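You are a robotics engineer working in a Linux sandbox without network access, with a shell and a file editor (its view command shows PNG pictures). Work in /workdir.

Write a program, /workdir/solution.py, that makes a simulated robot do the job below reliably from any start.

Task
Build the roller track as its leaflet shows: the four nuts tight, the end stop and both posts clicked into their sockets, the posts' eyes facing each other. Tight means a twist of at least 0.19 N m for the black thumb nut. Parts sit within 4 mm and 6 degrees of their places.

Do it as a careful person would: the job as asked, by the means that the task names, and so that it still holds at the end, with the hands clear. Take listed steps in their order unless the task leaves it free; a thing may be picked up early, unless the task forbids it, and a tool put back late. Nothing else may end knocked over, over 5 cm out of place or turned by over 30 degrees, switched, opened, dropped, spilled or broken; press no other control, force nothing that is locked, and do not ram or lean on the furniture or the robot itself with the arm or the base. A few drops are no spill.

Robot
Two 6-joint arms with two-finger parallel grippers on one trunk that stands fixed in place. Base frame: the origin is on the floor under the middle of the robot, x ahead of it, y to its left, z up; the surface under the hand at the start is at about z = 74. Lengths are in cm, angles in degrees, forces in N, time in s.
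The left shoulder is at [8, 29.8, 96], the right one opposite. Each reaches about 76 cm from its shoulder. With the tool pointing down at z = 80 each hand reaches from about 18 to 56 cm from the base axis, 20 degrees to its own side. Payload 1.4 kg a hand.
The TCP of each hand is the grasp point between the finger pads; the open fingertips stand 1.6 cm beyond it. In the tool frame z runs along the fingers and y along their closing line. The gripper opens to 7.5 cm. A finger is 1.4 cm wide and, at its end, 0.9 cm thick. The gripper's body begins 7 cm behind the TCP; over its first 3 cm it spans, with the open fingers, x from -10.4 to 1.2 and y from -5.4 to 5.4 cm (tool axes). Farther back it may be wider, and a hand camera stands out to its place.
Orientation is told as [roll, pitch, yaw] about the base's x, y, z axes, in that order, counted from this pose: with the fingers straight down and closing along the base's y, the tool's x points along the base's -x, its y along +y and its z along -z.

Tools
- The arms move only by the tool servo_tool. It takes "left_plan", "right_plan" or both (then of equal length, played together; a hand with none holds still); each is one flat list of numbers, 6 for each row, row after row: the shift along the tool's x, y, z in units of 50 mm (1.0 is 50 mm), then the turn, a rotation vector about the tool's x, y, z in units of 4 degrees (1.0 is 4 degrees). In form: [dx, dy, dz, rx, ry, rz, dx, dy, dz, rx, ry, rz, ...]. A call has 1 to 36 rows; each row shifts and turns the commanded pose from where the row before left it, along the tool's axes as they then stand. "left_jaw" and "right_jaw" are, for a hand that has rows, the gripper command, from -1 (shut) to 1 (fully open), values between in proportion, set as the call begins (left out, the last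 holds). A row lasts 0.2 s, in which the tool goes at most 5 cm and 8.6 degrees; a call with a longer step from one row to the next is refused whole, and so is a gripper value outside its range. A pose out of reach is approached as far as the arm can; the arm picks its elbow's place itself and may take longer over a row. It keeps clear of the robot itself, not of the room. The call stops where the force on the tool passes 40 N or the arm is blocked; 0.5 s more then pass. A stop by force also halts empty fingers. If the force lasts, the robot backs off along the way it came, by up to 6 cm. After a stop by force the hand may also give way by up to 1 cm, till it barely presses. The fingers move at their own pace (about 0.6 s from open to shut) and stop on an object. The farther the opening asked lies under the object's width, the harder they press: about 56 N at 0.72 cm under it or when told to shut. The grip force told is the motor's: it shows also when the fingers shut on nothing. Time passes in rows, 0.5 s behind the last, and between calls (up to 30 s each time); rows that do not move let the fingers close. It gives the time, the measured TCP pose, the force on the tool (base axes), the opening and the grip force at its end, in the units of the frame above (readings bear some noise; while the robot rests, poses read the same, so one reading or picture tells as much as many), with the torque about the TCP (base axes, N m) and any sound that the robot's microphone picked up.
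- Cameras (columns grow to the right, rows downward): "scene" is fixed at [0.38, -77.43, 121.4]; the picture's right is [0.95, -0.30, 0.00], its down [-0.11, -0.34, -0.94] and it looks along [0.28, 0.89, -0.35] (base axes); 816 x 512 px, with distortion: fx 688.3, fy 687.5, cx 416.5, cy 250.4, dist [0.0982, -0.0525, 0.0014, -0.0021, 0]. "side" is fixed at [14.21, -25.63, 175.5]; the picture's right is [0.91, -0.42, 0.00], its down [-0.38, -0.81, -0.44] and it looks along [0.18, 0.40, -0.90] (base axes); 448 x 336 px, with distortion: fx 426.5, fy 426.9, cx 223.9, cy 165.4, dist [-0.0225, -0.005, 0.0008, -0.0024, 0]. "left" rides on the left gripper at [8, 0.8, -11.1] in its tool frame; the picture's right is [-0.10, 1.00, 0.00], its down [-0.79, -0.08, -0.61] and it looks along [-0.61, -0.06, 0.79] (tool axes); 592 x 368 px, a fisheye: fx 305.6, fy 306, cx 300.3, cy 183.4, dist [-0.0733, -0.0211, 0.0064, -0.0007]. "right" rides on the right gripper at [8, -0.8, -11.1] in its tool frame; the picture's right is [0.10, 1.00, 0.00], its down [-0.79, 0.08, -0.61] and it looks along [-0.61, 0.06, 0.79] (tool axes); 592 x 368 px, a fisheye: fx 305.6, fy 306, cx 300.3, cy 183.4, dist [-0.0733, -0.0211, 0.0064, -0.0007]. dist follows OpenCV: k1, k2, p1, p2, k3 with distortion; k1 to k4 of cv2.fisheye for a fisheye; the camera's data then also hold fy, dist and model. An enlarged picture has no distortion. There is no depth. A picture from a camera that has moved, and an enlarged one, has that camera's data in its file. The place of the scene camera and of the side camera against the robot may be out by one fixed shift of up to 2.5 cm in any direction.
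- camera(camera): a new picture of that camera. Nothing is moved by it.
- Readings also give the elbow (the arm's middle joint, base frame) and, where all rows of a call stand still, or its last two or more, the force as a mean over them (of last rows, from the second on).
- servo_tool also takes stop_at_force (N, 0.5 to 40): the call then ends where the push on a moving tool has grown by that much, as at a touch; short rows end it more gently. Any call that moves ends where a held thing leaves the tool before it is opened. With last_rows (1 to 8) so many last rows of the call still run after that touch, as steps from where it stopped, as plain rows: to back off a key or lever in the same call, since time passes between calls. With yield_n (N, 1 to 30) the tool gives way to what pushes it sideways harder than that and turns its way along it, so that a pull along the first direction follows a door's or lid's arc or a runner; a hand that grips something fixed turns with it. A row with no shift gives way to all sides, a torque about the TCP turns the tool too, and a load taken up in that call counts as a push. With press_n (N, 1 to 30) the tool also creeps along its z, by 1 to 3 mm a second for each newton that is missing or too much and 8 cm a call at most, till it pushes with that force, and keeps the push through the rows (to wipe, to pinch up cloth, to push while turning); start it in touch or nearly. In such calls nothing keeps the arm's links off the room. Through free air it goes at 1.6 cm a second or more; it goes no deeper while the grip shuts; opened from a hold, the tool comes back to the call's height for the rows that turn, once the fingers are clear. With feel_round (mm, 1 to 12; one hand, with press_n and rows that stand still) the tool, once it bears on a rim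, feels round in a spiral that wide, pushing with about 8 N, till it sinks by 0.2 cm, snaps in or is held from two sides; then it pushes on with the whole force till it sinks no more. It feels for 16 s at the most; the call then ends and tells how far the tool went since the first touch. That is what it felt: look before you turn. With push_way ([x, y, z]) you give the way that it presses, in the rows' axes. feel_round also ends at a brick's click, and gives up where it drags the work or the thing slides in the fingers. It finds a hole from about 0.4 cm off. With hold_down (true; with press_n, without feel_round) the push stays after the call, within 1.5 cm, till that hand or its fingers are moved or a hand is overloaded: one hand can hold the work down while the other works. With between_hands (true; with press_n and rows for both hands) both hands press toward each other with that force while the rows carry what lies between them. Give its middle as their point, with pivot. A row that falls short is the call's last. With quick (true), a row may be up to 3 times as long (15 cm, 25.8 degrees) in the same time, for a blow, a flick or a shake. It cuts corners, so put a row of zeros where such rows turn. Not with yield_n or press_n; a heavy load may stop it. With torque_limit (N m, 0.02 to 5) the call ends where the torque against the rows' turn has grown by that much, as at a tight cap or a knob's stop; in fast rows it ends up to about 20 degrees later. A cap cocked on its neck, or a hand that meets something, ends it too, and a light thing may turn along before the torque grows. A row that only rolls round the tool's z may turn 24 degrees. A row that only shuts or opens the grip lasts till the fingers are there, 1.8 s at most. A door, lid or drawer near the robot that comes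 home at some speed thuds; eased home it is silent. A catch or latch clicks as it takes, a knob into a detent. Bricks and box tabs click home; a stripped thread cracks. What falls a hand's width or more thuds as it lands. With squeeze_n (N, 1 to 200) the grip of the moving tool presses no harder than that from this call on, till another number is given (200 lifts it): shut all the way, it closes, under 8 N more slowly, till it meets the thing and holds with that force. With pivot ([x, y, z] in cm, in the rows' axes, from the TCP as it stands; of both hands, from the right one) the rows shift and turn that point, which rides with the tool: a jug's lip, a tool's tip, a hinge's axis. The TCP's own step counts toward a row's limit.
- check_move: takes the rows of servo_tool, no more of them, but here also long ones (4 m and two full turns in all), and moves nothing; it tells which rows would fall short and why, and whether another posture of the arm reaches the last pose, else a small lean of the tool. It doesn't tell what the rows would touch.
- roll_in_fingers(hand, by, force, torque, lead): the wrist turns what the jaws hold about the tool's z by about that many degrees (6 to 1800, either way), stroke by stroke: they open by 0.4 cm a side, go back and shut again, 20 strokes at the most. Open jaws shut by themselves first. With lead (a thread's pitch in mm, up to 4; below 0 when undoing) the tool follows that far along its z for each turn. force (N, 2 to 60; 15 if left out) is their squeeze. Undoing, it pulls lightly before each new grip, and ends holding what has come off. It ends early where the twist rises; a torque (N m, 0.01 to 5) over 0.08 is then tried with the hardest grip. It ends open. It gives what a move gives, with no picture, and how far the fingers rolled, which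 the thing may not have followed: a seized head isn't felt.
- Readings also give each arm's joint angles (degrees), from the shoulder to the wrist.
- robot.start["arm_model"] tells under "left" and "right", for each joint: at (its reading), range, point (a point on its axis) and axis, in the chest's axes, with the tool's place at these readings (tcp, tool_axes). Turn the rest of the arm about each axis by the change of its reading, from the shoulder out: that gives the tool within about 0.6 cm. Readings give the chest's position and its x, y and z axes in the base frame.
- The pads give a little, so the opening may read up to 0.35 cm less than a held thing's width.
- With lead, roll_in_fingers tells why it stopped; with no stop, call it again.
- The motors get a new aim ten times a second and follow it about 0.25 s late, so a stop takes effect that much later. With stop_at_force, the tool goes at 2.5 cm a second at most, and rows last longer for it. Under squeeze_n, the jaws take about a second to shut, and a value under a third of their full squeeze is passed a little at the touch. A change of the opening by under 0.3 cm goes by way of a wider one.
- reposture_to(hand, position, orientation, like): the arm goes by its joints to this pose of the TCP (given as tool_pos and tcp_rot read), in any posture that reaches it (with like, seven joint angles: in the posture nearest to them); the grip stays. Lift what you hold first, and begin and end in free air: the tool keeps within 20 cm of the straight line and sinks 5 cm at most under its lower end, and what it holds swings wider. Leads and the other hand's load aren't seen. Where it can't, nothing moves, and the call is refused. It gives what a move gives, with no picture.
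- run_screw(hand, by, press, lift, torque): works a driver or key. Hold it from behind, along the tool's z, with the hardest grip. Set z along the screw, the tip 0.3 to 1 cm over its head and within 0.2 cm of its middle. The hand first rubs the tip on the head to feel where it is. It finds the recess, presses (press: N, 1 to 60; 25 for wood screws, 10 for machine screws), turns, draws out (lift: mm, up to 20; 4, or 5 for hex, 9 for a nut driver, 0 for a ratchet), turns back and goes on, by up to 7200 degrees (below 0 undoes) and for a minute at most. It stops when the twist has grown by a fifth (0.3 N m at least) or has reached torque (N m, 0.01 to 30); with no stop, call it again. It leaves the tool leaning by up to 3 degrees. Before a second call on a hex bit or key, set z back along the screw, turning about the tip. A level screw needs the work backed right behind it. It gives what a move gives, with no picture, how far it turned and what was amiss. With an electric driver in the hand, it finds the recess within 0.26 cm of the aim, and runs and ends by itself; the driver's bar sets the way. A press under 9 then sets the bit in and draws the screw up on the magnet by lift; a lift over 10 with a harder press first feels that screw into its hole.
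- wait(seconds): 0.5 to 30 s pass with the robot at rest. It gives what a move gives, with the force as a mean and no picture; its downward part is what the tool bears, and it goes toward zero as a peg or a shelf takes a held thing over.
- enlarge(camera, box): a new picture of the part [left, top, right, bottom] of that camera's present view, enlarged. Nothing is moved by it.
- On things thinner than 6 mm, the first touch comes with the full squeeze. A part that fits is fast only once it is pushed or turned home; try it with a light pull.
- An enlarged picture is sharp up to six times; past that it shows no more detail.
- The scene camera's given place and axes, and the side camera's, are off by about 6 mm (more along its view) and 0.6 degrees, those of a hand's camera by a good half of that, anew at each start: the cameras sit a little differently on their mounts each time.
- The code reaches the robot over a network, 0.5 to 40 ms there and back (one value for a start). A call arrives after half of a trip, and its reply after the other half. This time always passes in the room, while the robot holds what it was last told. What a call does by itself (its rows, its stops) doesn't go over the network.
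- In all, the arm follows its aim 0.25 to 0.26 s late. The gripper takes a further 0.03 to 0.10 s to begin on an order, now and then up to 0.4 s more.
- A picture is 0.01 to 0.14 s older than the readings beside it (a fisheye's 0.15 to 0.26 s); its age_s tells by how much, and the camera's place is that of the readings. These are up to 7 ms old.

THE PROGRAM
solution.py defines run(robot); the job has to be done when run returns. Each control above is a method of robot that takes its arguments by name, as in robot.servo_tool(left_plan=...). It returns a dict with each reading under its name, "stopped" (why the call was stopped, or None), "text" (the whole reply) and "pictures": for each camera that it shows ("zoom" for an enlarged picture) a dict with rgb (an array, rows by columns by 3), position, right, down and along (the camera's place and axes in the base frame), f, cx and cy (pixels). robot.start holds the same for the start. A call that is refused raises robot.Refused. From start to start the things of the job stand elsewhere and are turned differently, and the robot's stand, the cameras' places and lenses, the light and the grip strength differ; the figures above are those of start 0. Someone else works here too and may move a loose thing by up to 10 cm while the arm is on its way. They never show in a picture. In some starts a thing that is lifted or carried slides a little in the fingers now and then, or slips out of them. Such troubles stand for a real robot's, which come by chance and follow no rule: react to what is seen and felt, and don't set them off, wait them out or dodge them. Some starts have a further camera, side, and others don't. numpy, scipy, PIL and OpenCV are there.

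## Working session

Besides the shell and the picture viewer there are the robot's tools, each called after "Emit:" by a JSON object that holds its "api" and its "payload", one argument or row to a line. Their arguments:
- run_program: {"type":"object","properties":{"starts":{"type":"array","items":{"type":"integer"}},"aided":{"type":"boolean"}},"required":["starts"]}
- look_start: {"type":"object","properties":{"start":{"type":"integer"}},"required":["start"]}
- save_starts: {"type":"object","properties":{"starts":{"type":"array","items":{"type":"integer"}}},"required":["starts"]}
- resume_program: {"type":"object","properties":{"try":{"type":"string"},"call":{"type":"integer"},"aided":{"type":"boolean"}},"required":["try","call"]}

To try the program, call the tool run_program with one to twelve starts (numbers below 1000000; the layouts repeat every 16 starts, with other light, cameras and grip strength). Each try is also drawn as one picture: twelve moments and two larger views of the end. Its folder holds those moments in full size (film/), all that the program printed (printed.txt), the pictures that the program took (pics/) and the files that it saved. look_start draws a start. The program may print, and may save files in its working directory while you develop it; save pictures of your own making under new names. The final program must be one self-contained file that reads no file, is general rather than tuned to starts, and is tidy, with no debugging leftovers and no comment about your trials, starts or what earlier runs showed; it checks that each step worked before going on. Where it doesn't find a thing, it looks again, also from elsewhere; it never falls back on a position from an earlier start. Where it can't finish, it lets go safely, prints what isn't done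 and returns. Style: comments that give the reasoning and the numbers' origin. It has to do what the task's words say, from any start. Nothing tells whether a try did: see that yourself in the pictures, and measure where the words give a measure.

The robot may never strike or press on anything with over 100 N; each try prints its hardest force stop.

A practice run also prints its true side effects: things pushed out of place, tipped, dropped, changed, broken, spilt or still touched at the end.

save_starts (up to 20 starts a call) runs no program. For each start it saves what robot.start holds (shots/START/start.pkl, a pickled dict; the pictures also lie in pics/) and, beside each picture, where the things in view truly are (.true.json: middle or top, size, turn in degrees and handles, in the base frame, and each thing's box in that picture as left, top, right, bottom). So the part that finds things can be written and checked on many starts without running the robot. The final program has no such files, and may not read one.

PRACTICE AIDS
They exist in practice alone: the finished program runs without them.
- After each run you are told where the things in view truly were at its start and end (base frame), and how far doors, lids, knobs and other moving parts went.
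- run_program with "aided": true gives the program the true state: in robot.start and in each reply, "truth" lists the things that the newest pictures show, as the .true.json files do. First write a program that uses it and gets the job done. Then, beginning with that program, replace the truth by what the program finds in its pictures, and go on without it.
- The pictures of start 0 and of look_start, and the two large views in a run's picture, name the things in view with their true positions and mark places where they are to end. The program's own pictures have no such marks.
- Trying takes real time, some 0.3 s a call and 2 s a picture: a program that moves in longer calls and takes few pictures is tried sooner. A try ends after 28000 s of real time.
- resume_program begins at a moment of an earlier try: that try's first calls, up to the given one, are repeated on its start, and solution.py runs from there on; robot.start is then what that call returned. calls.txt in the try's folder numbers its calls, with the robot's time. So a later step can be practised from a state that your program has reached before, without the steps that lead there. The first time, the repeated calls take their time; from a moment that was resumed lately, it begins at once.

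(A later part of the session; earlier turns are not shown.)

```bash
cd /workdir; cat src/40_arm.py
```

```text
# --------------------------------------------------------------------------------------------------------------- arms
# Link lengths and ranges are those of robot.start["arm_model"], with all joints counted from the upright upper arm
# and the hanging hand: swing, shoulder, elbow, wrist pitch, wrist roll, hand turn. The elbow is kept 9 degrees short of
# its stop, because a nearly straight arm falls centimetres short of where it is read to be.

LOWEST, HIGHEST = np.array([-148, -88, -57, -178, -88, -118]), np.array([148, 118, 85, -2, 88, 118])
UPPER_ARM, FOREARM, WRIST = 26.4, (24.5, 0, 6), 7.4
DOWN = Ry(180)
HAND = shift(-4.4, 0, -16.63) @ DOWN
# How far a joint's aim must lead before friction lets it go: some three quarters of what slow to-and-fro moves show,
# since too much lead makes corrections overshoot.
SLACK = np.array([0.03, 0.15, 0.06, 0.35, 0.35, 0.42])
STIFFNESS = np.array([250, 250, 200, 15, 9, 8])  # N m for each radian that a joint trails its aim
LASH = np.array([0.13, 0.04, 0.02, 0.04, 0.07, 0.05])  # how far pictures show each link to trail its motor's reading


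def hand_pose(x, y, z, yaw=0.0, pitch=0.0):
    """Fingers down, the camera behind them as seen along yaw; a negative pitch leans the fingertips forward."""
    return shift(x, y, z) @ Rz(yaw) @ Ry(pitch) @ DOWN


def picture_pose(picture):
    u, _, v = np.linalg.svd(np.c_[picture["right"], picture["down"], picture["along"]])
    M = shift(*picture["position"])
    M[:3, :3] = u @ v
    return M


def chain(q):
    """The tool's pose from the foot of the arm."""
    return (Rz(q[0]) @ shift(2) @ Ry(q[1]) @ shift(z=UPPER_ARM) @ Ry(q[2]) @ shift(*FOREARM)
            @ Ry(q[3]) @ shift(z=-WRIST) @ Rx(q[4]) @ Rz(q[5]) @ HAND)


def joints(M):
    """The inverse of chain, elbow up. Beyond reach the elbow comes out past its stop."""
    E = M @ inv(HAND)
    p = E[:3, 3]
    swing = np.degrees(np.arctan2(p[1], p[0]))
    R = Rz(-swing) @ E
    pitch = np.arctan2(R[0, 2], R[2, 2])
    roll, spin = np.arcsin(np.clip(-R[1, 2], -1, 1)), np.arctan2(R[1, 0], R[1, 1])
    out, up = np.hypot(p[0], p[1]) - 2 + WRIST * np.sin(pitch), p[2] + WRIST * np.cos(pitch)
    a, b = UPPER_ARM, norm(FOREARM)
    cosine = (out ** 2 + up ** 2 - a * a - b * b) / (2 * a * b)
    bend = np.arccos(max(cosine, -1)) if cosine < 1 else 1 - cosine
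    shoulder = np.arctan2(out, up) - np.arctan2(b * np.sin(bend), a + b * np.cos(bend))
    elbow = bend - np.arctan2(FOREARM[0], FOREARM[2])
    return np.r_[swing, np.degrees([shoulder, elbow, pitch - shoulder - elbow, roll, spin])]


class Arm:
    """One arm in true coordinates: offsets turn the motors' readings into the joints' real angles.

    told is the tool's pose as it is read, counted from the told place of the arm's foot; base is the foot's true place.
    """

    def __init__(self, robot, side):
        self.robot, self.side = robot, side
        self.told_base = np.array(robot.start["chest position"]) + (6, 30 if side == "left" else -30, 0)
        self.base, self.offsets, self.errors = self.told_base, np.zeros(6), np.zeros(9)
        picture = robot.start["pictures"].get(side) or robot.camera(camera=side)["pictures"][side]
        self.lens = {key: picture[key] for key in ("f", "fy", "cx", "cy", "dist")}
        self.frame = picture["rgb"].shape[1::-1]
        self.read, self.lash, self.white, self.heard = None, np.zeros(6), None, ""
        self.note(robot.start)
        self.restart()
        self.first = self.q
        self.told_mount = inv(shift(*self.told_base) @ self.told) @ picture_pose(picture)
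        self.mount = self.told_mount
        self.held, self.span, self.fix = None, 0.0, np.eye(4)

    def correct(self, errors):
        """Takes six joint offsets and a small shift. In its first posture the tool's place is read about right."""
        self.goal = self.goal + errors[:6] - self.offsets
        self.errors, self.offsets = errors, errors[:6]
        self.base = self.told_base + (chain(self.first) - chain(self.first + self.offsets))[:3, 3] + errors[6:]

    def forward(self, q):
        return shift(*self.base) @ chain(q)

    def inverse(self, M):
        return joints(shift(*-self.base) @ M)

    def margin(self, M):
        """Degrees to the nearest joint stop, of the readings or of an elbow that reaches M from the told foot."""
        read = self.inverse(M) - self.offsets
        least = np.minimum(read - LOWEST, HIGHEST - read).min()
        return least if least < 0 or read[2] > 0 else min(least, joints(shift(*-self.told_base) @ M)[2] - LOWEST[2])

    def note(self, reply):
        self.told = shift(*(reply[self.side + "_tool_pos"] - self.told_base))
        self.told[:3, :3] = Rotation.from_euler("xyz", reply[self.side + "_tcp_rot"], degrees=True).as_matrix()
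        self.told = self.told @ DOWN
        before, self.read = self.read, joints(self.told)
        if before is not None:
            self.lash = np.clip(self.lash + before - self.read, -LASH, LASH)
        self.width, self.force = reply[self.side + "_width"], np.array(reply[self.side + "_ft_force"])
        self.torque = np.array(reply[self.side + "_torque"])
        self.reply, self.heard = reply, self.heard + str(reply.get("heard", ""))

    @property
    def q(self):
        return self.read + self.lash + self.offsets

    @property
    def pose(self):
        return self.forward(self.q)

    def restart(self):
        """After a stop the robot takes up its aim from where the arm stands."""
        self.aim, self.goal, self.slack = self.told, self.q, -self.lash
        self.bias = self.miss = np.zeros(6)

    def rebase(self):
        """Takes the aim anew from the readings after a move through free air, when each joint trails by its slack.

        Rows are steps from the robot's aim, so a degree of error in it grows to half a cm within 30 cm.
        """
        self.goal = self.q
        self.bias = self.miss = np.zeros(6)
        self.aim = chain(self.goal - self.offsets + self.slack)

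    def play(self, path, rest=3, width=None, **options):
        """Runs through joint angles, one row each, and tells whether it got to the end."""
        rows = []
        for q in path:
            self.slack = np.clip(self.slack + 6 * (q - self.goal), -SLACK - LASH, SLACK + LASH)
            self.goal = q
            aim = chain(q - self.offsets + self.slack + self.bias)
            x = twist(inv(self.aim) @ aim)
            parts = int(max(norm(x[:3]) / 4.8, norm(x[3:]) / 8.3)) + 1  # a row takes 5 cm and 8.6 degrees at most
            for M in [self.aim @ step(x * (i + 1) / parts) for i in range(parts)]:
                rows.append(twist(inv(self.aim) @ M) / (5, 5, 5, 4, 4, 4))
                self.aim = M
        rows += [np.zeros(6)] * rest
        if width is not None and not self.held:
            options[self.side + "_jaw"] = float(np.clip(width / 3.75 - 1, -1, 1))
        for i in range(0, len(rows), 36):
            self.note(self.robot.servo_tool(**{self.side + "_plan": np.ravel(rows[i:i + 36]).tolist()}, **options))
            if self.reply["stopped"] or "as far as the arm can" in self.reply["text"]:
                self.restart()
            if self.held and ("left the tool" in self.reply["text"] or self.width < self.span - 0.45):
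                raise Astray(self.held, "slipped out of the fingers")
            if self.reply["stopped"] or "as far as the arm can" in self.reply["text"]:
                return False
        return True

    def line(self, A, B, pace=1.0):
        """Joint angles along a straight line, in steps of pace cm or three times as many degrees."""
        x = twist(inv(A) @ B)
        n = int(max(norm(x[:3]), norm(x[3:]) / 3) / pace) + 1
        return [self.inverse(A @ step(x * (i + 1) / n)) for i in range(n)]

    def slide(self, M, pace=1.0, **options):
        if self.margin(M) < -12:
            raise Trouble("a move is out of reach")
        return self.play(self.line(self.forward(self.goal), M, pace), **options)

    def jaws(self, width, rest=4, **options):
        self.play([], rest, width, **options)

    def bodies(self, M, width):
        return gripper(M, width, SOLID_FINGERS) + [(CAMERA, M)]

    def raised(self, q, floor):
        """The posture near q in which hand and load are above floor(points); at long reach it draws in and leans."""
        for _ in range(12):
            M = self.forward(q)
            P = [apply(W, solid.corners) for solid, W in self.bodies(M, 6)]
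            P = np.vstack(P + ([apply(M @ self.held.local, self.held.solid.bounds)] if self.held else []))
            lack = np.max(floor(P) - P[:, 2])
            if lack < 0.05:
                break
            M = shift(z=min(lack, 3)) @ M
            inward = shift(*apply(Rz(q[0]), (-0.3, 0, 0)))
            for _ in range(20):
                if self.inverse(M)[2] > min(q[2], LOWEST[2] + 10):
                    break
                M = inward @ M
            q = self.inverse(M)
            q[3] = min(q[3], HIGHEST[3] + self.offsets[3] - 3)
        return q

    def travel(self, M, floor, rest=4, **options):
        """Goes up, across above floor, and down to M."""
        start, end = self.goal, self.inverse(M)
        if self.margin(M) < -12:
            raise Trouble("a place is out of reach")
        a, b = self.raised(start, floor), self.raised(end, floor)
        way = [start] + self.line(self.forward(start), self.forward(a), 2)
        way += [self.raised(a + (b - a) * t, floor) for t in np.linspace(0, 1, 13)[1:]]
        way = np.array(way + self.line(self.forward(b), M, 2))
        moves = np.array([twist(inv(self.forward(p)) @ self.forward(q)) for p, q in zip(way, way[1:])])
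        rows = np.r_[0, np.cumsum(np.maximum(norm(moves[:, :3]) / 3.5, norm(moves[:, 3:]) / 7.5) + 1e-6)]
        n = int(rows[-1]) + 3  # easing in and out takes a row at each end
        speed = np.minimum(np.minimum(np.arange(n) + 1, n - np.arange(n)), 3)
        at = np.cumsum(speed) / speed.sum() * rows[-1]
        self.bias = np.zeros(6)
        if not self.play(np.array([np.interp(at, rows, joint) for joint in way.T]).T, rest, **options):
            raise Trouble("the arm was stopped on its way: %s" % (self.reply["stopped"] or "out of reach"))
        LOG("   miss", self.goal - self.q)
        self.rebase()

    def back_off(self, distance=4.0):
        """Draws the hand back along its fingers."""
        self.slide(self.pose @ shift(z=-distance), 1.5)
        self.rebase()

    def jacobian(self, q, point):
        """How far a point of the tool frame goes for each degree of each joint, one row for a joint."""
        return np.array([apply(self.forward(q + 0.1 * e), point) - apply(self.forward(q), point) for e in np.eye(6)]) / 0.1

    def bear(self, M, point, forces):
        """Stays at M while a point of the tool frame bears on something with these forces, one row each.

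        Aiming lower would not do: the wrist is so soft that it would tilt, and push sideways by up to half as much.
        """
        q = self.inverse(M)
        lead = np.degrees(np.degrees(np.array(forces) @ self.jacobian(q, point).T / 100) / STIFFNESS)
        return self.play(q + lead)

    def nudge(self, M, point, sharp, above=0.0, **options):
        """One step from where the arm is read to be, to bring a point of the tool frame above its place under M.

        Friction makes small moves of the wrist uncertain. So wrist joints that are within sharp degrees are aimed at
        the middle of the band in which it holds them, and the stiff first three joints make up for them.
        """
        now, q, place = self.q, self.inverse(M), apply(M, point) + (0, 0, above)
        q[3:] = np.where(abs(q - now)[3:] < sharp, now[3:], q[3:])
        for _ in range(2):
            J = self.jacobian(q, point)[:3]
            q[:3] += np.linalg.solve(J @ J.T + 1e-4 * np.eye(3), J @ (place - apply(self.forward(q), point)))
        miss = self.goal - now
        crept = (self.slack == 0) & (abs(miss) > 0.12)  # so its aim has wandered to the edge of the band
        gain = np.where(miss * self.miss < 0, 0.5, 1)  # a joint that has overshot would swing to and fro
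        self.bias = np.clip(self.bias + gain * (miss + crept * np.sign(miss) * SLACK), -1.5, 1.5)
        self.goal, self.slack, self.miss = now, np.zeros(6), miss
        return self.play([q], **options)

    def settle(self, M, point, within, sharp, above=0.0, tries=4):
        for _ in range(tries):
            off = apply(self.pose, point) - apply(M, point) - (0, 0, above)
            if norm(off) < within and abs(self.inverse(M) - self.q)[3:].max() < 1.5 * sharp:
                break
            self.nudge(M, point, sharp, above)

    def zoom(self, u, v, half):
        """An undistorted picture of the square about the direction (u, v, 1) of the hand camera."""
        lens = self.lens
        ends = np.array([[[u - half, v], [u + half, v]]], float)
        K = np.array([[lens["f"], 0, lens["cx"]], [0, lens["fy"], lens["cy"]], [0, 0, 1]], float)
        x, y = cv2.fisheye.distortPoints(ends, K, np.array(lens["dist"][:4], float))[0].T
        middle = np.clip(y.mean(), 6, self.frame[1] - 6)  # a flat box is filled out to a square, even past the frame
        frame = [max(x[0], 0), middle - 5, min(x[1], self.frame[0]), middle + 5]
        return View(self, self.robot.enlarge(camera=self.side, box=[int(round(b)) for b in frame])["pictures"]["zoom"])

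    def look(self, points, spare=1.0):
        """A picture of these points, and of spare cm round them."""
        P = apply(inv(self.pose @ self.mount), points)
        depth = np.maximum(P[:, 2:], 4)
        low, high = ((P[:, :2] - spare) / depth).min(0), ((P[:, :2] + spare) / depth).max(0)
        low, high = np.clip(low, (-1, -1.4), (0.6, 0)), np.clip(high, (-0.6, -1), (1, 0.35))  # the palm hides v > 0.35
        middle = np.maximum((low + high) / 2, (-1, -0.64))
        return self.zoom(*middle, np.clip(np.r_[middle - low, high - middle].max(), 0.14, 0.85))
```

```bash
cd /workdir; cat src/50_survey.py
```

```text
# -------------------------------------------------------------------------------------------------------- calibration

LANDMARKS = ("bed", "full tray", "full rack")
LOOSE = {"rail": 2, "stop": 1, "sender": 1, "nut": 4, "reflector": 1}
POSTS = ("reflector", "sender")
STANDING = ("stop",) + POSTS


def sight(kind, view, guess=None):
    """Where a big thing stands before the camera: (kind, view, pose in the camera's frame, covariance), or None."""
    guesses = [guess] if guess is not None else candidates(kind, [view], lambda P: P[:, 0] < 72, 2, spread=0.5)
    fits = [Fit([Thing(kind, M)], [view], (2, 2, 2, 4, 4, 4), (1.5, 1, 0.6, 0.3, 0.15, 0.08)) for M in guesses]
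    fit = max(fits, key=lambda f: f.score, default=None)
    if fit is None or fit.score < 0.58 or fit.count < 200:
        return None
    # Besides the fit's own error, play and flex put the hand some 0.08 cm and 0.15 degrees off in each posture.
    tool = inv(fit.pose) @ view.tool
    J = np.array([twist(tool @ step(e) @ inv(tool)) for e in np.diag(np.repeat([0.08, 0.15], 3))]).T
    return kind, view, inv(view.pose) @ fit.pose, 4 * np.linalg.inv(fit.information + 1e-3 * np.eye(6)) + J @ J.T


def calibrate(arms, sightings):
    """Sets each arm's joint offsets so that the landmarks stand level and still. Returns their poses."""
    kinds = sorted({kind for kind, _, _, _ in sightings})
    roots = [np.linalg.cholesky(np.linalg.inv(cover)).T for _, _, _, cover in sightings]
    begun = {kind: view.pose @ N for kind, view, N, _ in sightings}
    doubt = np.array([0.3, 0.6, 0.9, 4, 1.5, 3.5, 0.15, 0.15, 0.2])  # the wrist has most of the error that the task tells of

    def unpack(x):
        arms[0].correct(x[:9].copy())
        arms[1].correct(x[9:18].copy())
        return {kind: shift(a, b, TABLE) @ Rz(c) for kind, (a, b, c) in zip(kinds, x[18:].reshape(-1, 3))}

    def errors(x):
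        places = unpack(x)
        out = [x[:18] / np.tile(doubt, 2)]
        for (kind, view, N, _), root in zip(sightings, roots):
            D = inv(view.pose @ N) @ places[kind]
            out.append(root @ twist(D @ Rz(180) if D[0, 0] < 0 and LOOKS[kind][0] == 180 else D))
        return np.concatenate(out)

    x = np.concatenate([arm.errors for arm in arms] + [[*begun[kind][:2, 3], heading(begun[kind])] for kind in kinds])
    result = least_squares(errors, least_squares(errors, x, max_nfev=4).x, loss="cauchy", f_scale=3, max_nfev=8)
    places = unpack(result.x)
    LOG("calib", *[a.errors for a in arms], "res", norm(result.fun[18:].reshape(-1, 6)).round(1))
    return places


# -------------------------------------------------------------------------------------------------------------- scene

class Scene:
    """The two arms and what is known of the table."""

    def __init__(self, robot):
        self.arms = [Arm(robot, side) for side in ("left", "right")]
        self.things, self.views, self.sightings, self.places = [], [], [], {}
        self.bed = self.leaflet = self.area = None
        self.stand = Thing("stand", np.eye(4))
        self.lost = []  # things to be looked for anew
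        self.missed = []  # the tool's poses in grasps that failed
        self.stuck = []  # parts that cannot be moved aside

    def others(self, *left_out):
        return [thing for thing in self.things if thing not in left_out]

    def other(self, arm):
        return self.arms[arm is self.arms[0]]

    def floor(self, P):
        """The height to travel at: 3 cm over the posts, the tallest parts, and as far from the leaflet and the panel."""
        height = np.where(P[:, 0] < 19, 15.5, 12.4)  # the stand's slab ends at x = 16.4, 13.5 cm over the table
        for thing in self.things:
            if thing.kind in ("leaflet", "panel"):
                x, y, _ = apply(inv(thing.pose), P).T
                over = np.minimum((x + 5.5) * np.sqrt(3), 30) * (abs(y - 13.7) < 25)
                height = np.maximum(height, over if thing.kind == "leaflet" else 16 * (x > -19) * (y > -1))
        return TABLE + height

    def park(self, arm):
        """Draws an arm in to its own side, out of the other's way, and turns its camera on the bed."""
        side = np.sign(arm.base[1])
        q = np.array([30 * side, -2, 8, -14, 0, 0.0])
        if self.bed:
            def astray(wrist):  # the bed should show above the fingertips, with the wrist bent no more than that needs
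                way = unit(apply(inv(arm.forward(np.r_[q[:3], wrist]) @ arm.mount), self.bed.middle + (0, 0, 3)))
                return np.r_[way - (0, -0.3, 0.95), (wrist - q[3:]) / (200, 200, 600)]
            q[3:] = least_squares(astray, (-15, 0, -60 * side), bounds=((-50, -50, -105), (-12, 50, 105))).x
        if abs(q - arm.q).max() > 8:
            arm.travel(arm.forward(q), self.floor, width=0.5)

    def go(self, arm, M, **options):
        self.park(self.other(arm))
        arm.travel(M, self.floor, **options)

    def overlook(self, arm, place, yaw=0.0, height=22.0):
        """Takes the camera as nearly over a place as the arm allows, seen along yaw from the arm's foot."""
        swing = np.degrees(np.arctan2(*(place - arm.base)[1::-1]))
        for back in range(40):
            M = shift(place[0], place[1], TABLE + height) @ Rz(swing) @ shift(-back) @ Ry(-min(back, 16)) @ Rz(yaw)
            M = M @ shift(3) @ DOWN
            if arm.margin(M) > 8:
                return self.go(arm, M, width=7.5)
        raise Trouble("no arm's posture looks at a place")

    def note_landmarks(self, view):
        self.views.append(view)
        for kind in LANDMARKS:
            guess = self.places.get(kind)
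            if guess is None or shown(view, SOLIDS[kind], guess) > 0.4:
                seen = guess is not None and sight(kind, view, guess) or sight(kind, view)
                self.sightings += [seen] if seen else []
        if self.sightings and self.sightings[-1][1] is view:
            self.places = calibrate(self.arms, self.sightings)

    def check_camera(self, arm):
        """Finds how the camera sits, from the fingers; if the background hides their edges it waits for another."""
        if arm.mount is arm.told_mount:
            views = []
            for width in (1.0, 6.0):
                arm.jaws(width)
                views.append(arm.zoom(0, 0.05, 0.4))
            mount = find_mount(arm, views)
            arm.mount = arm.mount if mount is None else mount

    def survey(self):
        """Each hand looks over its half of the table, and from two sides at a landmark to tell its joints apart."""
        for arm in self.arms:
            side = np.sign(arm.base[1])
            for x, y, pitch in ((37, 10, -5), (45, 12, -18), (49, 34, -18), (37, 34, -5)):
                self.go(arm, hand_pose(x, y * side, 98, 0, pitch), width=7.5)
                view = arm.zoom(0, -0.52, 0.85)
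                self.check_camera(arm)
                self.note_landmarks(view)
            arm.white = np.median([view.white for view in self.views[-4:]], 0)
            if self.places:
                near = min(self.places.values(), key=lambda M: norm(M[:3, 3] - arm.base - (25, 0, 0)))[:3, 3]
                for yaw in (-75, 75):
                    self.overlook(arm, near, yaw)
                    self.note_landmarks(arm.look(near + box(pair(12), pair(12), (0, 4)), 0))
        for arm, y in itertools.product(self.arms, (22, 0, 48)):
            if len(self.places) < len(LANDMARKS):
                self.overlook(arm, np.array([45, y * np.sign(arm.base[1]), TABLE]))
                self.note_landmarks(arm.zoom(0, -0.52, 0.85))
        if len(self.places) < len(LANDMARKS):
            raise Trouble("not found: " + ", ".join(kind for kind in LANDMARKS if kind not in self.places))
        self.bed, tray, rack = (Thing(kind.split()[-1], self.places[kind]) for kind in LANDMARKS)
        self.things = [self.bed, tray, rack, self.stand] + [Thing("plate", M, rack) for M in IN_RACK]
        self.things += [Thing("roller", M, tray) for M in IN_TRAY]
        fits = [Fit([Thing("leaflet", M)], self.views, (1, 1, 0.3, 0.3, 2, 3), (1.5, 1, 0.5, 0.25), self.things)
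                for M in candidates("leaflet", self.views, lambda P: P[:, 0] > 45, 3, Rz(-40), 0.4)]
        best = max(fits, key=lambda fit: fit.score, default=None)
        if best and best.score > 0.35:
            self.leaflet = Thing("leaflet", level(best.pose))
            self.things.append(self.leaflet)
        LOG("leaflet", [round(f.score, 2) for f in fits])
        for kind, count in LOOSE.items():
            self.things += self.gather(kind, count)
        self.mark_off(self.unexplained())
        self.views, self.sightings = [], []

    def vacant(self, P, others, gap=0.5):
        """Which places on the table are before the leaflet and clear of the other things."""
        free = np.full(len(P), True)
        if self.leaflet:
            x, y, _ = apply(inv(self.leaflet.pose), P).T
            free = (x < -2) & (x > -55) & (abs(y - 13.7) < 45)  # the bench is 50 cm deep there, the kit's share 70 wide
        for thing in others:
            sides = ConvexHull(apply(thing.pose, thing.solid.corners)[:, :2]).equations
            free &= (P[:, :2] @ sides[:, :2].T + sides[:, 2]).max(1) > gap
        return free

    def gather(self, kind, count, likely=(), fallen=False):
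        """Finds the things of a kind; likely are poses to try first. A doubtful one is looked at from close by.

        While some are missing it looks from more places, and is a little less choosy each time.
        """
        more = [(x, y, yaw) for yaw in (0, 60) for x, y in itertools.product((52, 30), (-8, 18, -30, 42))]
        found, rejected, least = [], [], least_score(kind) + 0.02
        while True:
            known, guesses = self.things + found, list(likely)
            for rest in RESTS[kind] if fallen else RESTS[kind][:1]:
                guesses += candidates(kind, self.views, lambda P: self.vacant(P, known + [t for _, t in rejected]),
                                      count + 5, rest, 0.15)
                for lift in (1, 2) if fallen and kind in PAINT else ():  # on top of something
                    guesses += candidates(kind, self.views, lambda P: self.vacant(P, [t for t in known if t.kind == kind]),
                                          2, shift(z=lift) @ rest, 0.15)
            ranked = sorted((vouch(kind, self.views, M, known) for M in guesses), key=lambda scored: -scored[0])
            LOG(kind, [(round(float(s), 2), M[:3, 3].round(1)) for s, M in ranked[:count + 2]])
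            for score, M in ranked:
                thing = Thing(kind, M)
                if len(found) < count and score > least / 2 and self.apart(thing, found):
                    if score < least or kind in POSTS:
                        score, thing.local = self.look_closer(kind, M)
                    if score < least:
                        rejected.append((score, thing))
                    else:
                        found.append(thing)
            for score, thing in sorted(rejected, key=lambda scored: -scored[0]):
                if len(found) < count and score >= least and self.apart(thing, found):
                    found.append(thing)
            if len(found) == count:
                for post in found if kind in POSTS else ():
                    post.local = eye_forward(post, self.views, self.things)
                return found
            if not more:
                raise Missing("not found: " + kind)
            least = max(0.92 * least, 0.7 * least_score(kind))
            for x, y, yaw in (more.pop(0), more.pop(0)):
                self.views.append(self.close_view(np.array([[x, y, TABLE]]), yaw, 15))

    def apart(self, thing, found):
        """Whether a thing is not one that is known already."""
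        same = [t for t in self.things + found if t.kind == thing.kind and abs(t.middle[2] - thing.middle[2]) < 3]
        return self.vacant(thing.middle[None], same)[0]

    def look_closer(self, kind, guess):
        """Scores a candidate afresh in a close view, in which it may lie a centimetre from where it was expected."""
        thing = Thing(kind, guess)
        self.views.append(self.close_view(thing.bounds))
        rest = shift(*-thing.middle[:2], -TABLE) @ guess
        poses = [guess] + candidates(kind, self.views[-1:], lambda P: norm((P - thing.middle)[:, :2]) < 2.5, 1, rest)
        turns = (0, 90, 180, 270) if kind in POSTS else (0,)
        found = [vouch(kind, self.views[-1:], M @ Rz(a), self.things) for M in poses for a in turns]
        LOG("  close", np.array([s for s, _ in found]))
        return max(found, key=first)

    def lie_of(self, nut):
        """The pose of a nut that may have fallen on its rim or its top, or lean on something.

        Its collar shows only from close by, and faintly; the rest that explains most edges there is taken.
        """
        views, found = [self.close_view(nut.bounds, yaw, 1.5) for yaw in (0, 70)], []
        for rest in RESTS["nut"]:
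            guesses = [candidates("nut", [view], lambda P: norm((P - nut.middle)[:, :2]) < 2, 1, rest) for view in views]
            for lean, trust in ((0.2, 1), (8, 0.9)):
                fits = [best_fit([Thing("nut", M)], [view], (0.4, 0.4, 0.05 + lean / 40, lean, lean, 0.01 + tilt(rest) / 6),
                                 spread(0, 1, 0.3), self.things, reach=0.4) for view, some in zip(views, guesses) for M in some]
                if fits:
                    found.append((trust * sum(fit.count * (fit.score - 0.15) for fit in fits), max(fits, key=lambda f: f.score).pose))
        LOG("lie", [(round(s), round(tilt(M)), M[2, 2] > 0) for s, M in found])
        return max(found, key=first)[1] if found else nut.pose

    def lie_of_plate(self, place, likely):
        """The pose of a plate that fell near a place. It may stand, lie or lean on anything, so its fits are left free."""
        def worth(fit):  # a chance fit has 0.3 of its outline on edges, a true one over 0.6 of some 500 points
            P = apply(fit.pose, SOLIDS["plate"].points)
            sunk = np.any([t.solid.gap(apply(inv(t.pose), P)) < 0.3 - 0.7 * (t.kind != "plate") for t in self.things], 0)
            return fit.count * (fit.score - 0.3) * ramp(np.mean(sunk | (P[:, 2] < TABLE - 0.5)), 0.4, 0.1)

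        def fit_at(M, leans):
            plate = Thing("plate", M)
            return best_fit([plate], self.views[-2:], (1.5, 1.5, 1.5, 20, 8, 8), [(0, 0, 0, *lean, 0) for lean in leans],
                            self.things, shift(*plate.middle) @ Rz(heading(M)), 1)

        for x, y in ((0, 0), (10, 0), (-8, 0), (0, 12), (0, -12)):
            if x or y:
                self.views += [self.close_view(np.array([place + (x, y, 0)]), yaw, 14) for yaw in (-30, 30)]
            guesses = likely + [M for lift in (0, 1.5, 3, 4.5) for kind, rest in (("plate", np.eye(4)), ("lying plate", Rx(90) @ shift(0, 0.3, -3.6)))
                                for M in candidates(kind, self.views[-2:], lambda P: norm((P - place - (x, y, 0))[:, :2]) < 14,
                                                    3, shift(z=lift) @ rest, 0.15)]
            fits = sorted((fit_at(M, [(0, 0)]) for M in guesses), key=worth)[-3:]
            best = max(fits + [fit_at(fit.pose, [(0, 0), (0, 10), (0, -10), (20, 0), (-20, 0)]) for fit in fits], key=worth)
            LOG("plate", worth(best), best.score, best.count, [round(worth(f)) for f in fits], Thing("plate", best.pose).middle, tilt(best.pose))
            if worth(best) > 90:
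                return best.pose
        raise Missing("not found: plate")

    def close_view(self, points, yaw=0.0, spare=3.0):
        arm = min(self.arms, key=lambda a: norm(points.mean(0) - a.base))
        self.overlook(arm, points.mean(0), yaw, 17)
        return arm.look(points, spare)

    def unexplained(self):
        """Points over the table that no view shows against bare table, and that no known thing explains."""
        P = box(np.arange(14, 80, 0.5), np.arange(-48, 56, 0.5), [TABLE + 1.5])
        for view in self.views:
            at, seen = lookup(view, apply(inv(view.pose), P))
            P = P[~seen | (view.colour("pale")[at] < 128)]
        return P[self.vacant(P, self.things, 1.0)]

    def mark_off(self, points):
        """Notes the kit's share of the bench, which is all that is known to be firm and free, and what is beside it.

        The neighbours' leaflets stand in line with the kit's own. Their coloured boxes show among the points; the
        grey panel does not, but it keeps 8 cm behind the tape that the kit's left end nearly touches.
        """
        frame = self.leaflet.pose if self.leaflet else shift(75, 0, TABLE)
        P = np.vstack([apply(inv(frame), thing.bounds) for thing in self.things if thing.kind not in ("stand", "leaflet")])
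        (front, right, _), (back, left, _) = P.min(0), P.max(0)
        self.area = Thing("area", frame, solid=Solid([box((front + 1.5, back + 1.5), (right - 1.5, left + 1.5), (0, 1))]))
        self.things += [Thing("panel", frame @ shift(y=left + 6)), Thing("leaflet", frame @ shift(2, right - 40))]
        corner, mask = np.array([front + 4, right - 15]), np.zeros((100, 180), np.uint8)
        cells = np.round((apply(inv(frame), points)[:, :2] - corner) / 0.5).astype(int)
        mask[tuple(cells[((cells >= 0) & (cells < mask.shape)).all(1)].T)] = 1
        for operation in (cv2.MORPH_CLOSE, cv2.MORPH_OPEN):  # closes the gaps of lettering, then drops specks and lines
            mask = cv2.morphologyEx(mask, operation, np.ones((5, 5), np.uint8))
        for y, x, wide, long, _ in cv2.connectedComponentsWithStats(mask)[2][1:] * 0.5:
            solid = Solid([box((x - 0.5, x + long), (y - 0.5, y + wide), (0, 2.5)) + (*corner, 0)])
            if not right < solid.middle[1] < left:
                self.things.append(Thing("box", frame, solid=solid))
```

```bash
cd /workdir; sed -n 1,260p src/60_plan.py
```

```text
# ----------------------------------------------------------------------------------------------------------- planning

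class Part:
    """How a kind of part is handled.

    widths gives, for each turn of the fingers' closing line from its y, how wide it is there. The TCP goes at height
    and at one of the offsets along the fingers' breadth. They may come askew by one of rolls and swivels, for the part
    to right itself as they shut. It fits its seat in each of turns. At clear above the seat it is a centimetre over all
    that is built; it meets the seat at entry above it, and finds its way in when it is no more than play aside.
    """

    def __init__(self, widths, height, turns, clear, entry, play, offsets=(), rolls=(), swivels=()):
        self.widths, self.height, self.turns = widths, height, turns
        self.clear, self.entry, self.play = clear, entry, play
        self.offsets, self.rolls, self.swivels = ([0] + [a * s for a in sizes for s in SIGNS]
                                                  for sizes in (offsets, rolls, swivels))


PARTS = {  # in the leaflet's order
    "plate": Part({0: 0.6}, 3.9, (0, 180), 7.8, 4.6, 0.2, (1.8, 5.4), (5, 10, 15)),
    "roller": Part({90: 2.0}, 0.7, (0, 180), 3.9, 2.05, 0.2, (1, 1.4, 1.8), (5, 10, 15, 20)),
    "rail": Part({0: 1.6}, 1.8, (0, 180), 3.6, 2.2, 0.12, (3, 6, 9.5), (4, 8, 12)),
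    "nut": Part(dict.fromkeys(range(0, 180, 20), 2.4), 1.95, range(0, 360, 20), 2.6, 1.0, 0.18, (), (6, 12, 17)),
    "stop": Part({90: 0.96, 0: 4.4}, 7.3, (0, 180), 8.2, 0.8, 0.13, (), (5, 10), (15, 30, 45)),
    "reflector": Part({0: 1.94, 90: 1.94}, 8.2, (0,), 7.0, 0.8, 0.13, (), (5,), (15, 30)),
}
PARTS["sender"] = PARTS["reflector"]
SEATS = {
    "plate": [shift(0, GAUGE * s, BED_TOP) for s in SIGNS],
    "roller": [shift(x, 0, 4.4) for x in NOTCHES],
    "rail": [shift(0, GAUGE * s, PILLAR_TOP) for s in SIGNS],
    "nut": [shift(STUD_X * sx, GAUGE * sy, RAIL_TOP) for sx in SIGNS for sy in SIGNS],
    "stop": [shift(STUD_X, 0, BED_TOP)],
    "reflector": [shift(0, SOCKET_Y, BED_TOP) @ Rz(180)],
    "sender": [shift(0, -SOCKET_Y, BED_TOP)],
}
FLAT = ("rail", "nut")  # these are gripped with the fingertips nearly on the table


def clearance(bodies, things, least):
    """The narrowest gap between any of the (solid, pose) bodies and any of the things, up to least."""
    corners = np.array([apply(M, solid.bounds) for solid, M in bodies]).reshape(-1, 8, 3)
    for thing in things:
        back, (low, high) = inv(thing.pose), thing.solid.bounds[[0, -1]]
        C = apply(back, corners)
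        for k in np.flatnonzero(((C.max(1) > low - least) & (C.min(1) < high + least)).all(1)):
            solid, N = bodies[k][0], back @ bodies[k][1]
            for a, P in ((thing.solid, apply(N, solid.points)), (solid, apply(inv(N), thing.solid.points))):
                P = P[((P > a.bounds[0] - least) & (P < a.bounds[-1] + least)).all(1)]
                least = min(least, a.gap(P).min()) if len(P) else least
            if least < 0:
                return least
    return least


class Grasp:
    """pick is the tool's pose on the part as the fingers come, hold its pose once they have righted the part.

    Costs here and below are rough ranks of risk; a plan under 2 is an easy one.
    """

    def __init__(self, kind, yaw, offset, pitch, roll, swivel, last):
        part, flat = PARTS[kind], kind in FLAT
        self.width, lean = part.widths[yaw % 180], np.abs(np.sin(np.radians([pitch, roll])))
        # A leaning fingertip must be higher by what its corner dips. A post's head reaches out toward its eye.
        at = shift(y=0.2 * (kind in POSTS)) @ Rz(yaw) @ shift(offset, 0, part.height + flat * (0.6 * lean[0] - TIP))
        hand = Ry(pitch) @ shift(z=TIP * flat) @ DOWN
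        slot = shift(z=(0.7 - part.height) * (kind == "plate"))  # a plate can only tilt about the rack's slot
        self.pick = shift(z=flat * lean[1] * (self.width / 2 + 0.6)) @ at @ Rz(swivel) @ slot @ Rx(roll) @ inv(slot) @ hand
        self.hold, self.roll, self.swivel = at @ hand, roll, swivel
        self.key = offset, pitch, 0 if last and kind == "nut" else yaw  # alike for grasps that end in the same poses
        self.opening = self.width + (0.7 if kind == "roller" else 1.4 if flat else 2) + abs(swivel) / 20
        self.opening += abs(roll) / 12 * (kind == "plate")
        self.cost = (roll / {"roller": 25}.get(kind, 7)) ** 2 + (swivel / 25) ** 2
        self.cost += abs(pitch) / 50 + abs(offset) / 30 + (self.width > 3)
        if last:  # a leaning or off-centre hold makes a part harder to aim
            self.cost += (pitch / 30) ** 2 + (offset / 6) ** 2


def hover(M):
    """The pose back along the fingers from which a part is first looked at, with the fingertips over all parts."""
    return M @ shift(z=min(M[2, 3] - TABLE - 12.5, -5) / -M[2, 2])


@functools.lru_cache(None)
def grasps(kind, last):
    """All grasps, cheapest first; last tells that the part goes into its seat with them."""
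    part, pitches = PARTS[kind], (0, -6, -12, -18, -26, -34, -42, 6, 12, 18, 24, 30)
    pitches += (-50, -58) if kind in STANDING else (3,) if kind == "roller" else ()
    ways = [(yaw + half, offset, pitch, roll, swivel) for (yaw, width), half, offset, pitch, roll, swivel in itertools.product(
        part.widths.items(), (0, 180), part.offsets, pitches, part.rolls, part.swivels) if width < 3 or not (roll or swivel)]
    return sorted((Grasp(kind, *way, last) for way in ways), key=lambda grasp: grasp.cost)


class Tipper:
    """A grasp on a fallen part, whose pads cross the part's axis at height and end beyond cm past it.

    The part is set down at put, pitched by lie, and comes to rest at rest; both have its middle over the origin.
    """
    roll = swivel = 0

    def __init__(self, kind, yaw, pitch, lie, height, beyond, width):
        at = shift(y=0.2 * (kind in POSTS and height > 6)) @ Rz(yaw) @ shift(z=height)
        self.pick = self.hold = at @ Ry(pitch) @ shift(z=TIP - beyond) @ DOWN
        self.width, self.opening = width, width + 1.4
        self.put, self.rest = (resting(kind, Ry(a)) for a in (lie, 90 * round(lie / 90) if kind == "nut" else lie))


def ways(kind, lies, *grips):
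    """Tippers for each {pitch: lie} and (height, beyond, width), in all the turns that a part's shape makes alike."""
    period = {"nut": 20, "stop": 180}.get(kind, 90)
    return [[Tipper(kind, yaw, pitch, lie, height, beyond, width) for yaw in range(90 * (width < 1), 360, period)]
            for pitch, lie in lies.items() for height, beyond, width in grips]  # only the stop's blade is that thin


# For each way that a part can fall: the ways to tip it a quarter turn back, and those that only take it to a roomier spot.
# Near the table the hand can lean 46 degrees toward its camera and 36 toward its palm. A nut tips by itself from its top
# onto its rim beyond 65 degrees, and onto its collar within 37 of upright; its lies leave 12 degrees to spare.
STAND_UP = dict.fromkeys((-54, -62, 48, 58), 0)
FALLS = {
    "nut": [(ways("nut", {-70: 24, -54: 12, 44: -24}, (0.9, 0.5, 2.4)), ways("nut", {-90: 90, 90: -90}, (0.9, 0.5, 2.4))),
            (ways("nut", {134: -103, -144: 102}, (0.5, 0.5, 2.4)), ways("nut", dict.fromkeys((180, 160, -160), 180), (0.5, 0.5, 2.4)))],
    "stop": [(ways("stop", STAND_UP, (6, 0.15, 4.4), (3.8, 0.4, 4.4), (5.3, 0.6, 0.96)),
              ways("stop", {-96: 96, -120: 96, 96: -96, 72: -96}, (5.5, 0.3, 4.4), (2.2, 0.6, 4.4)))],
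} | {kind: [(ways(kind, STAND_UP, (7.3, 0.55, 1.94)),
             ways(kind, {-91: 91, -115: 91, 91: -91, 67: -91}, (7.3, 0.6, 1.94), (0.6, 0.6, 2.2)))] for kind in POSTS}


class Crosswise:
    """A grasp on the two long edges of a plate that lies with its y up (side 1) or down, the camera toward its -x.

    Both fingertips end at least beyond cm past the plate's underside.
    """
    swivel = 0

    def __init__(self, side, offset, pitch, roll, beyond):
        dips = np.abs(np.sin(np.radians([pitch, roll]))) @ (-0.5, 2.3)
        self.pick = self.hold = (shift(offset, 0, 2.3) @ Rx(roll - 90 * side) @ shift(z=-0.3 - beyond - dips)
                                 @ Ry(pitch) @ shift(z=TIP) @ DOWN)
        self.width, self.opening, self.roll, self.lie = 4.6, 5.9, roll, 90 * side
        self.cost = 3 + (roll / 10) ** 2 + abs(pitch) / 30 + abs(offset) / 5 - 2 * beyond


BY_END = shift(-9, 0, 1.6) @ Ry(90)  # the tool's pose on a plate that it holds by 2.5 cm of its end


def meeting(arm, lie):
    """The pose of a plate, turned by lie about its length, where both hands reach it with 13 degrees to all joints' stops."""
    side = np.sign(arm.base[1])
    return shift(37, 5 * side, 94) @ Rz(50 * side) @ Ry(26) @ Rx(lie - 15 * side) @ shift(z=-2.3)


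class Plan:
    """An arm takes a thing with a grasp to a goal: its seat in the bed's frame or, without one, a spot on the table.

    With no grasp it hooks the thing, the tool at hook in the thing's frame, and drags it there. bodies is the room
    that all this takes.
    """

    def __init__(self, cost, thing, arm, grasp, goal, bodies=(), hook=None):
        self.cost, self.thing, self.arm, self.grasp, self.goal = cost, thing, arm, grasp, goal
        self.bodies, self.hook = list(bodies), hook
        self.seat = self.origin = self.grip = None  # origin is the thing's pose before the lift, grip that in the tool
        self.upright = None  # the grasp with which a plate goes on after it has been turned upright
        self.rim = -np.inf  # the tool's height when a nut lies on the tip of its stud
        self.presses = 0  # how often a part was pressed into its socket with the whole force and did not snap


CLEARING = 3.5  # the cost of first moving a small part out of the way


def tightness(bodies, things):
    """A cost for the gap to things of one sort, by its share of a comfortable one. Loose things are less well known."""
    need, extra = (0.8, 0) if things[0].holder or things[0].kind not in LOOSE else (1.5, things[0].kind in STANDING)
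    share = (clearance(bodies, things, need + extra) - extra) / need
    return 4 * (1 - share) ** 2 if share > 0.12 else np.inf


def approach(arm, M, width, depth):
    """The hand's bodies on the last depth cm of its way to M."""
    return [body for back in (0, 2, 5, 8) if back <= depth for body in arm.bodies(M @ shift(z=-back), width)]


class Planner(Scene):
    def strain(self, arm, *poses):
        """A cost for coming near a joint's stop, where there is little room to correct."""
        margin = np.inf
        for M in poses:
            margin = min(margin, arm.margin(M))
            if margin < 2:
                return np.inf
        return max(14 - margin, 0) / 10

    def crowding(self, bodies, thing):
        """A cost for the nearness of the table and of the other things to these bodies."""
        # The fingers may touch the table, whose height is known to some 0.4 cm.
        lowest = min(apply(M, solid.corners)[:, 2].min() - 1.4 * (solid in (PALM, CAMERA)) for solid, M in bodies)
        if lowest < TABLE - 0.4:
            return np.inf
        others = self.others(thing)
        loose = [t for t in others if not t.holder and t.kind in LOOSE]
        # So may they the floor that a fallen part lies on; and a rail may be laid on the tray's floor.
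        perched = not thing.holder and thing.bounds[:, 2].min() > TABLE + 0.4 and lowest > TABLE + 0.4
        cost = tightness(bodies, [Thing(t.kind, t.pose, solid=BARE[t.kind])
                                  if perched and t.kind in BARE or (t.kind, thing.kind) == ("tray", "rail") else t
                                  for t in others if t not in loose])
        share = clearance([(GUARD, M) for solid, M in bodies if solid is PALM], [self.stand], 1.4) / 1.4
        cost += 8 * (1 - share) ** 2 if share > 0.12 else np.inf
        for t in loose if cost < np.inf else ():
            cost += min(tightness(bodies, [t]), np.inf if t.kind == "rail" or t in self.stuck else CLEARING)
        return cost

    def reaching(self, arm, thing, grasp):
        M = thing.pose @ grasp.pick
        return approach(arm, M, grasp.opening, 8) + [(thing.solid, M @ inv(grasp.hold))] * bool(grasp.swivel)

    def room(self, arm, thing, grasp):
        """A cost for what is in the way of a grasp or hides the thing just before it, and for its having failed."""
        M = thing.pose @ grasp.pick
        if thing.kind == "plate" and thing.holder:
            # Tilted away from the rack's middle, a plate wedges in its slot and takes the rack along.
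            if (thing.local @ grasp.pick @ inv(grasp.hold))[1, 2] * np.sign(thing.local[1, 3]) > 0.1:
                return np.inf
        cost = self.crowding(self.reaching(arm, thing, grasp), thing)
        if cost < np.inf and not thing.holder:
            P, eye = apply(thing.pose, thing.solid.points[::3]), (M @ shift(z=-2) @ arm.mount)[:3, 3]
            hidden = [other.solid.hides(apply(inv(other.pose), P), apply(inv(other.pose), eye), 0.3)
                      for other in self.others(thing) if norm(other.middle - eye) < 15 + other.solid.radius]
            share = np.any(hidden, 0).mean() if hidden else 0
            cost += 3 * share / (1.4 - share)
        return cost + self.failed(M)

    def failed(self, M):
        return 2 * sum(norm(twist(inv(F) @ M) / (1.5, 1.5, 1.5, 10, 10, 10)) < 1 for F in self.missed)

    def best_goal(self, arm, thing, hold, width, goals, bound):
        """The cost and the tool's pose of the best (cost, pose) goal, cheapest first, for a part that is held so."""
        part, ranked, best = PARTS[thing.kind], [], (np.inf, None)
        for cost, goal in goals:
            if cost >= bound or len(ranked) >= 25:
                break
            cost += self.strain(arm, goal @ hold, shift(z=part.clear) @ goal @ hold)
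            ranked += [(cost, goal @ hold)] if cost < bound else []
        for cost, M in sorted(ranked, key=first):
            if cost < min(best[0], bound):
                best = min(best, (cost + self.crowding(approach(arm, M, width + 0.7, 2), thing), M), key=first)
        return best

    def cheapest(self, thing, goals, last, bound=25.0):
        """The cheapest plan under a bound that takes a thing to one of the goals, or only lifts it; None if none does."""
        best, known, pose, least = None, {}, thing.pose, goals[0] if goals else (0, None)
        for grasp, arm in itertools.product(grasps(thing.kind, last), self.arms):
            if grasp.cost + least[0] >= bound:
                break
            key = arm.side, grasp.key
            cost = grasp.cost + known.get(key, least)[0]
            if cost < bound:
                own = grasp.cost + self.strain(arm, pose @ grasp.pick, hover(pose @ grasp.pick))
                if goals and own + least[0] < bound and key not in known:
                    known[key] = self.best_goal(arm, thing, grasp.hold, grasp.width, goals, bound)
```

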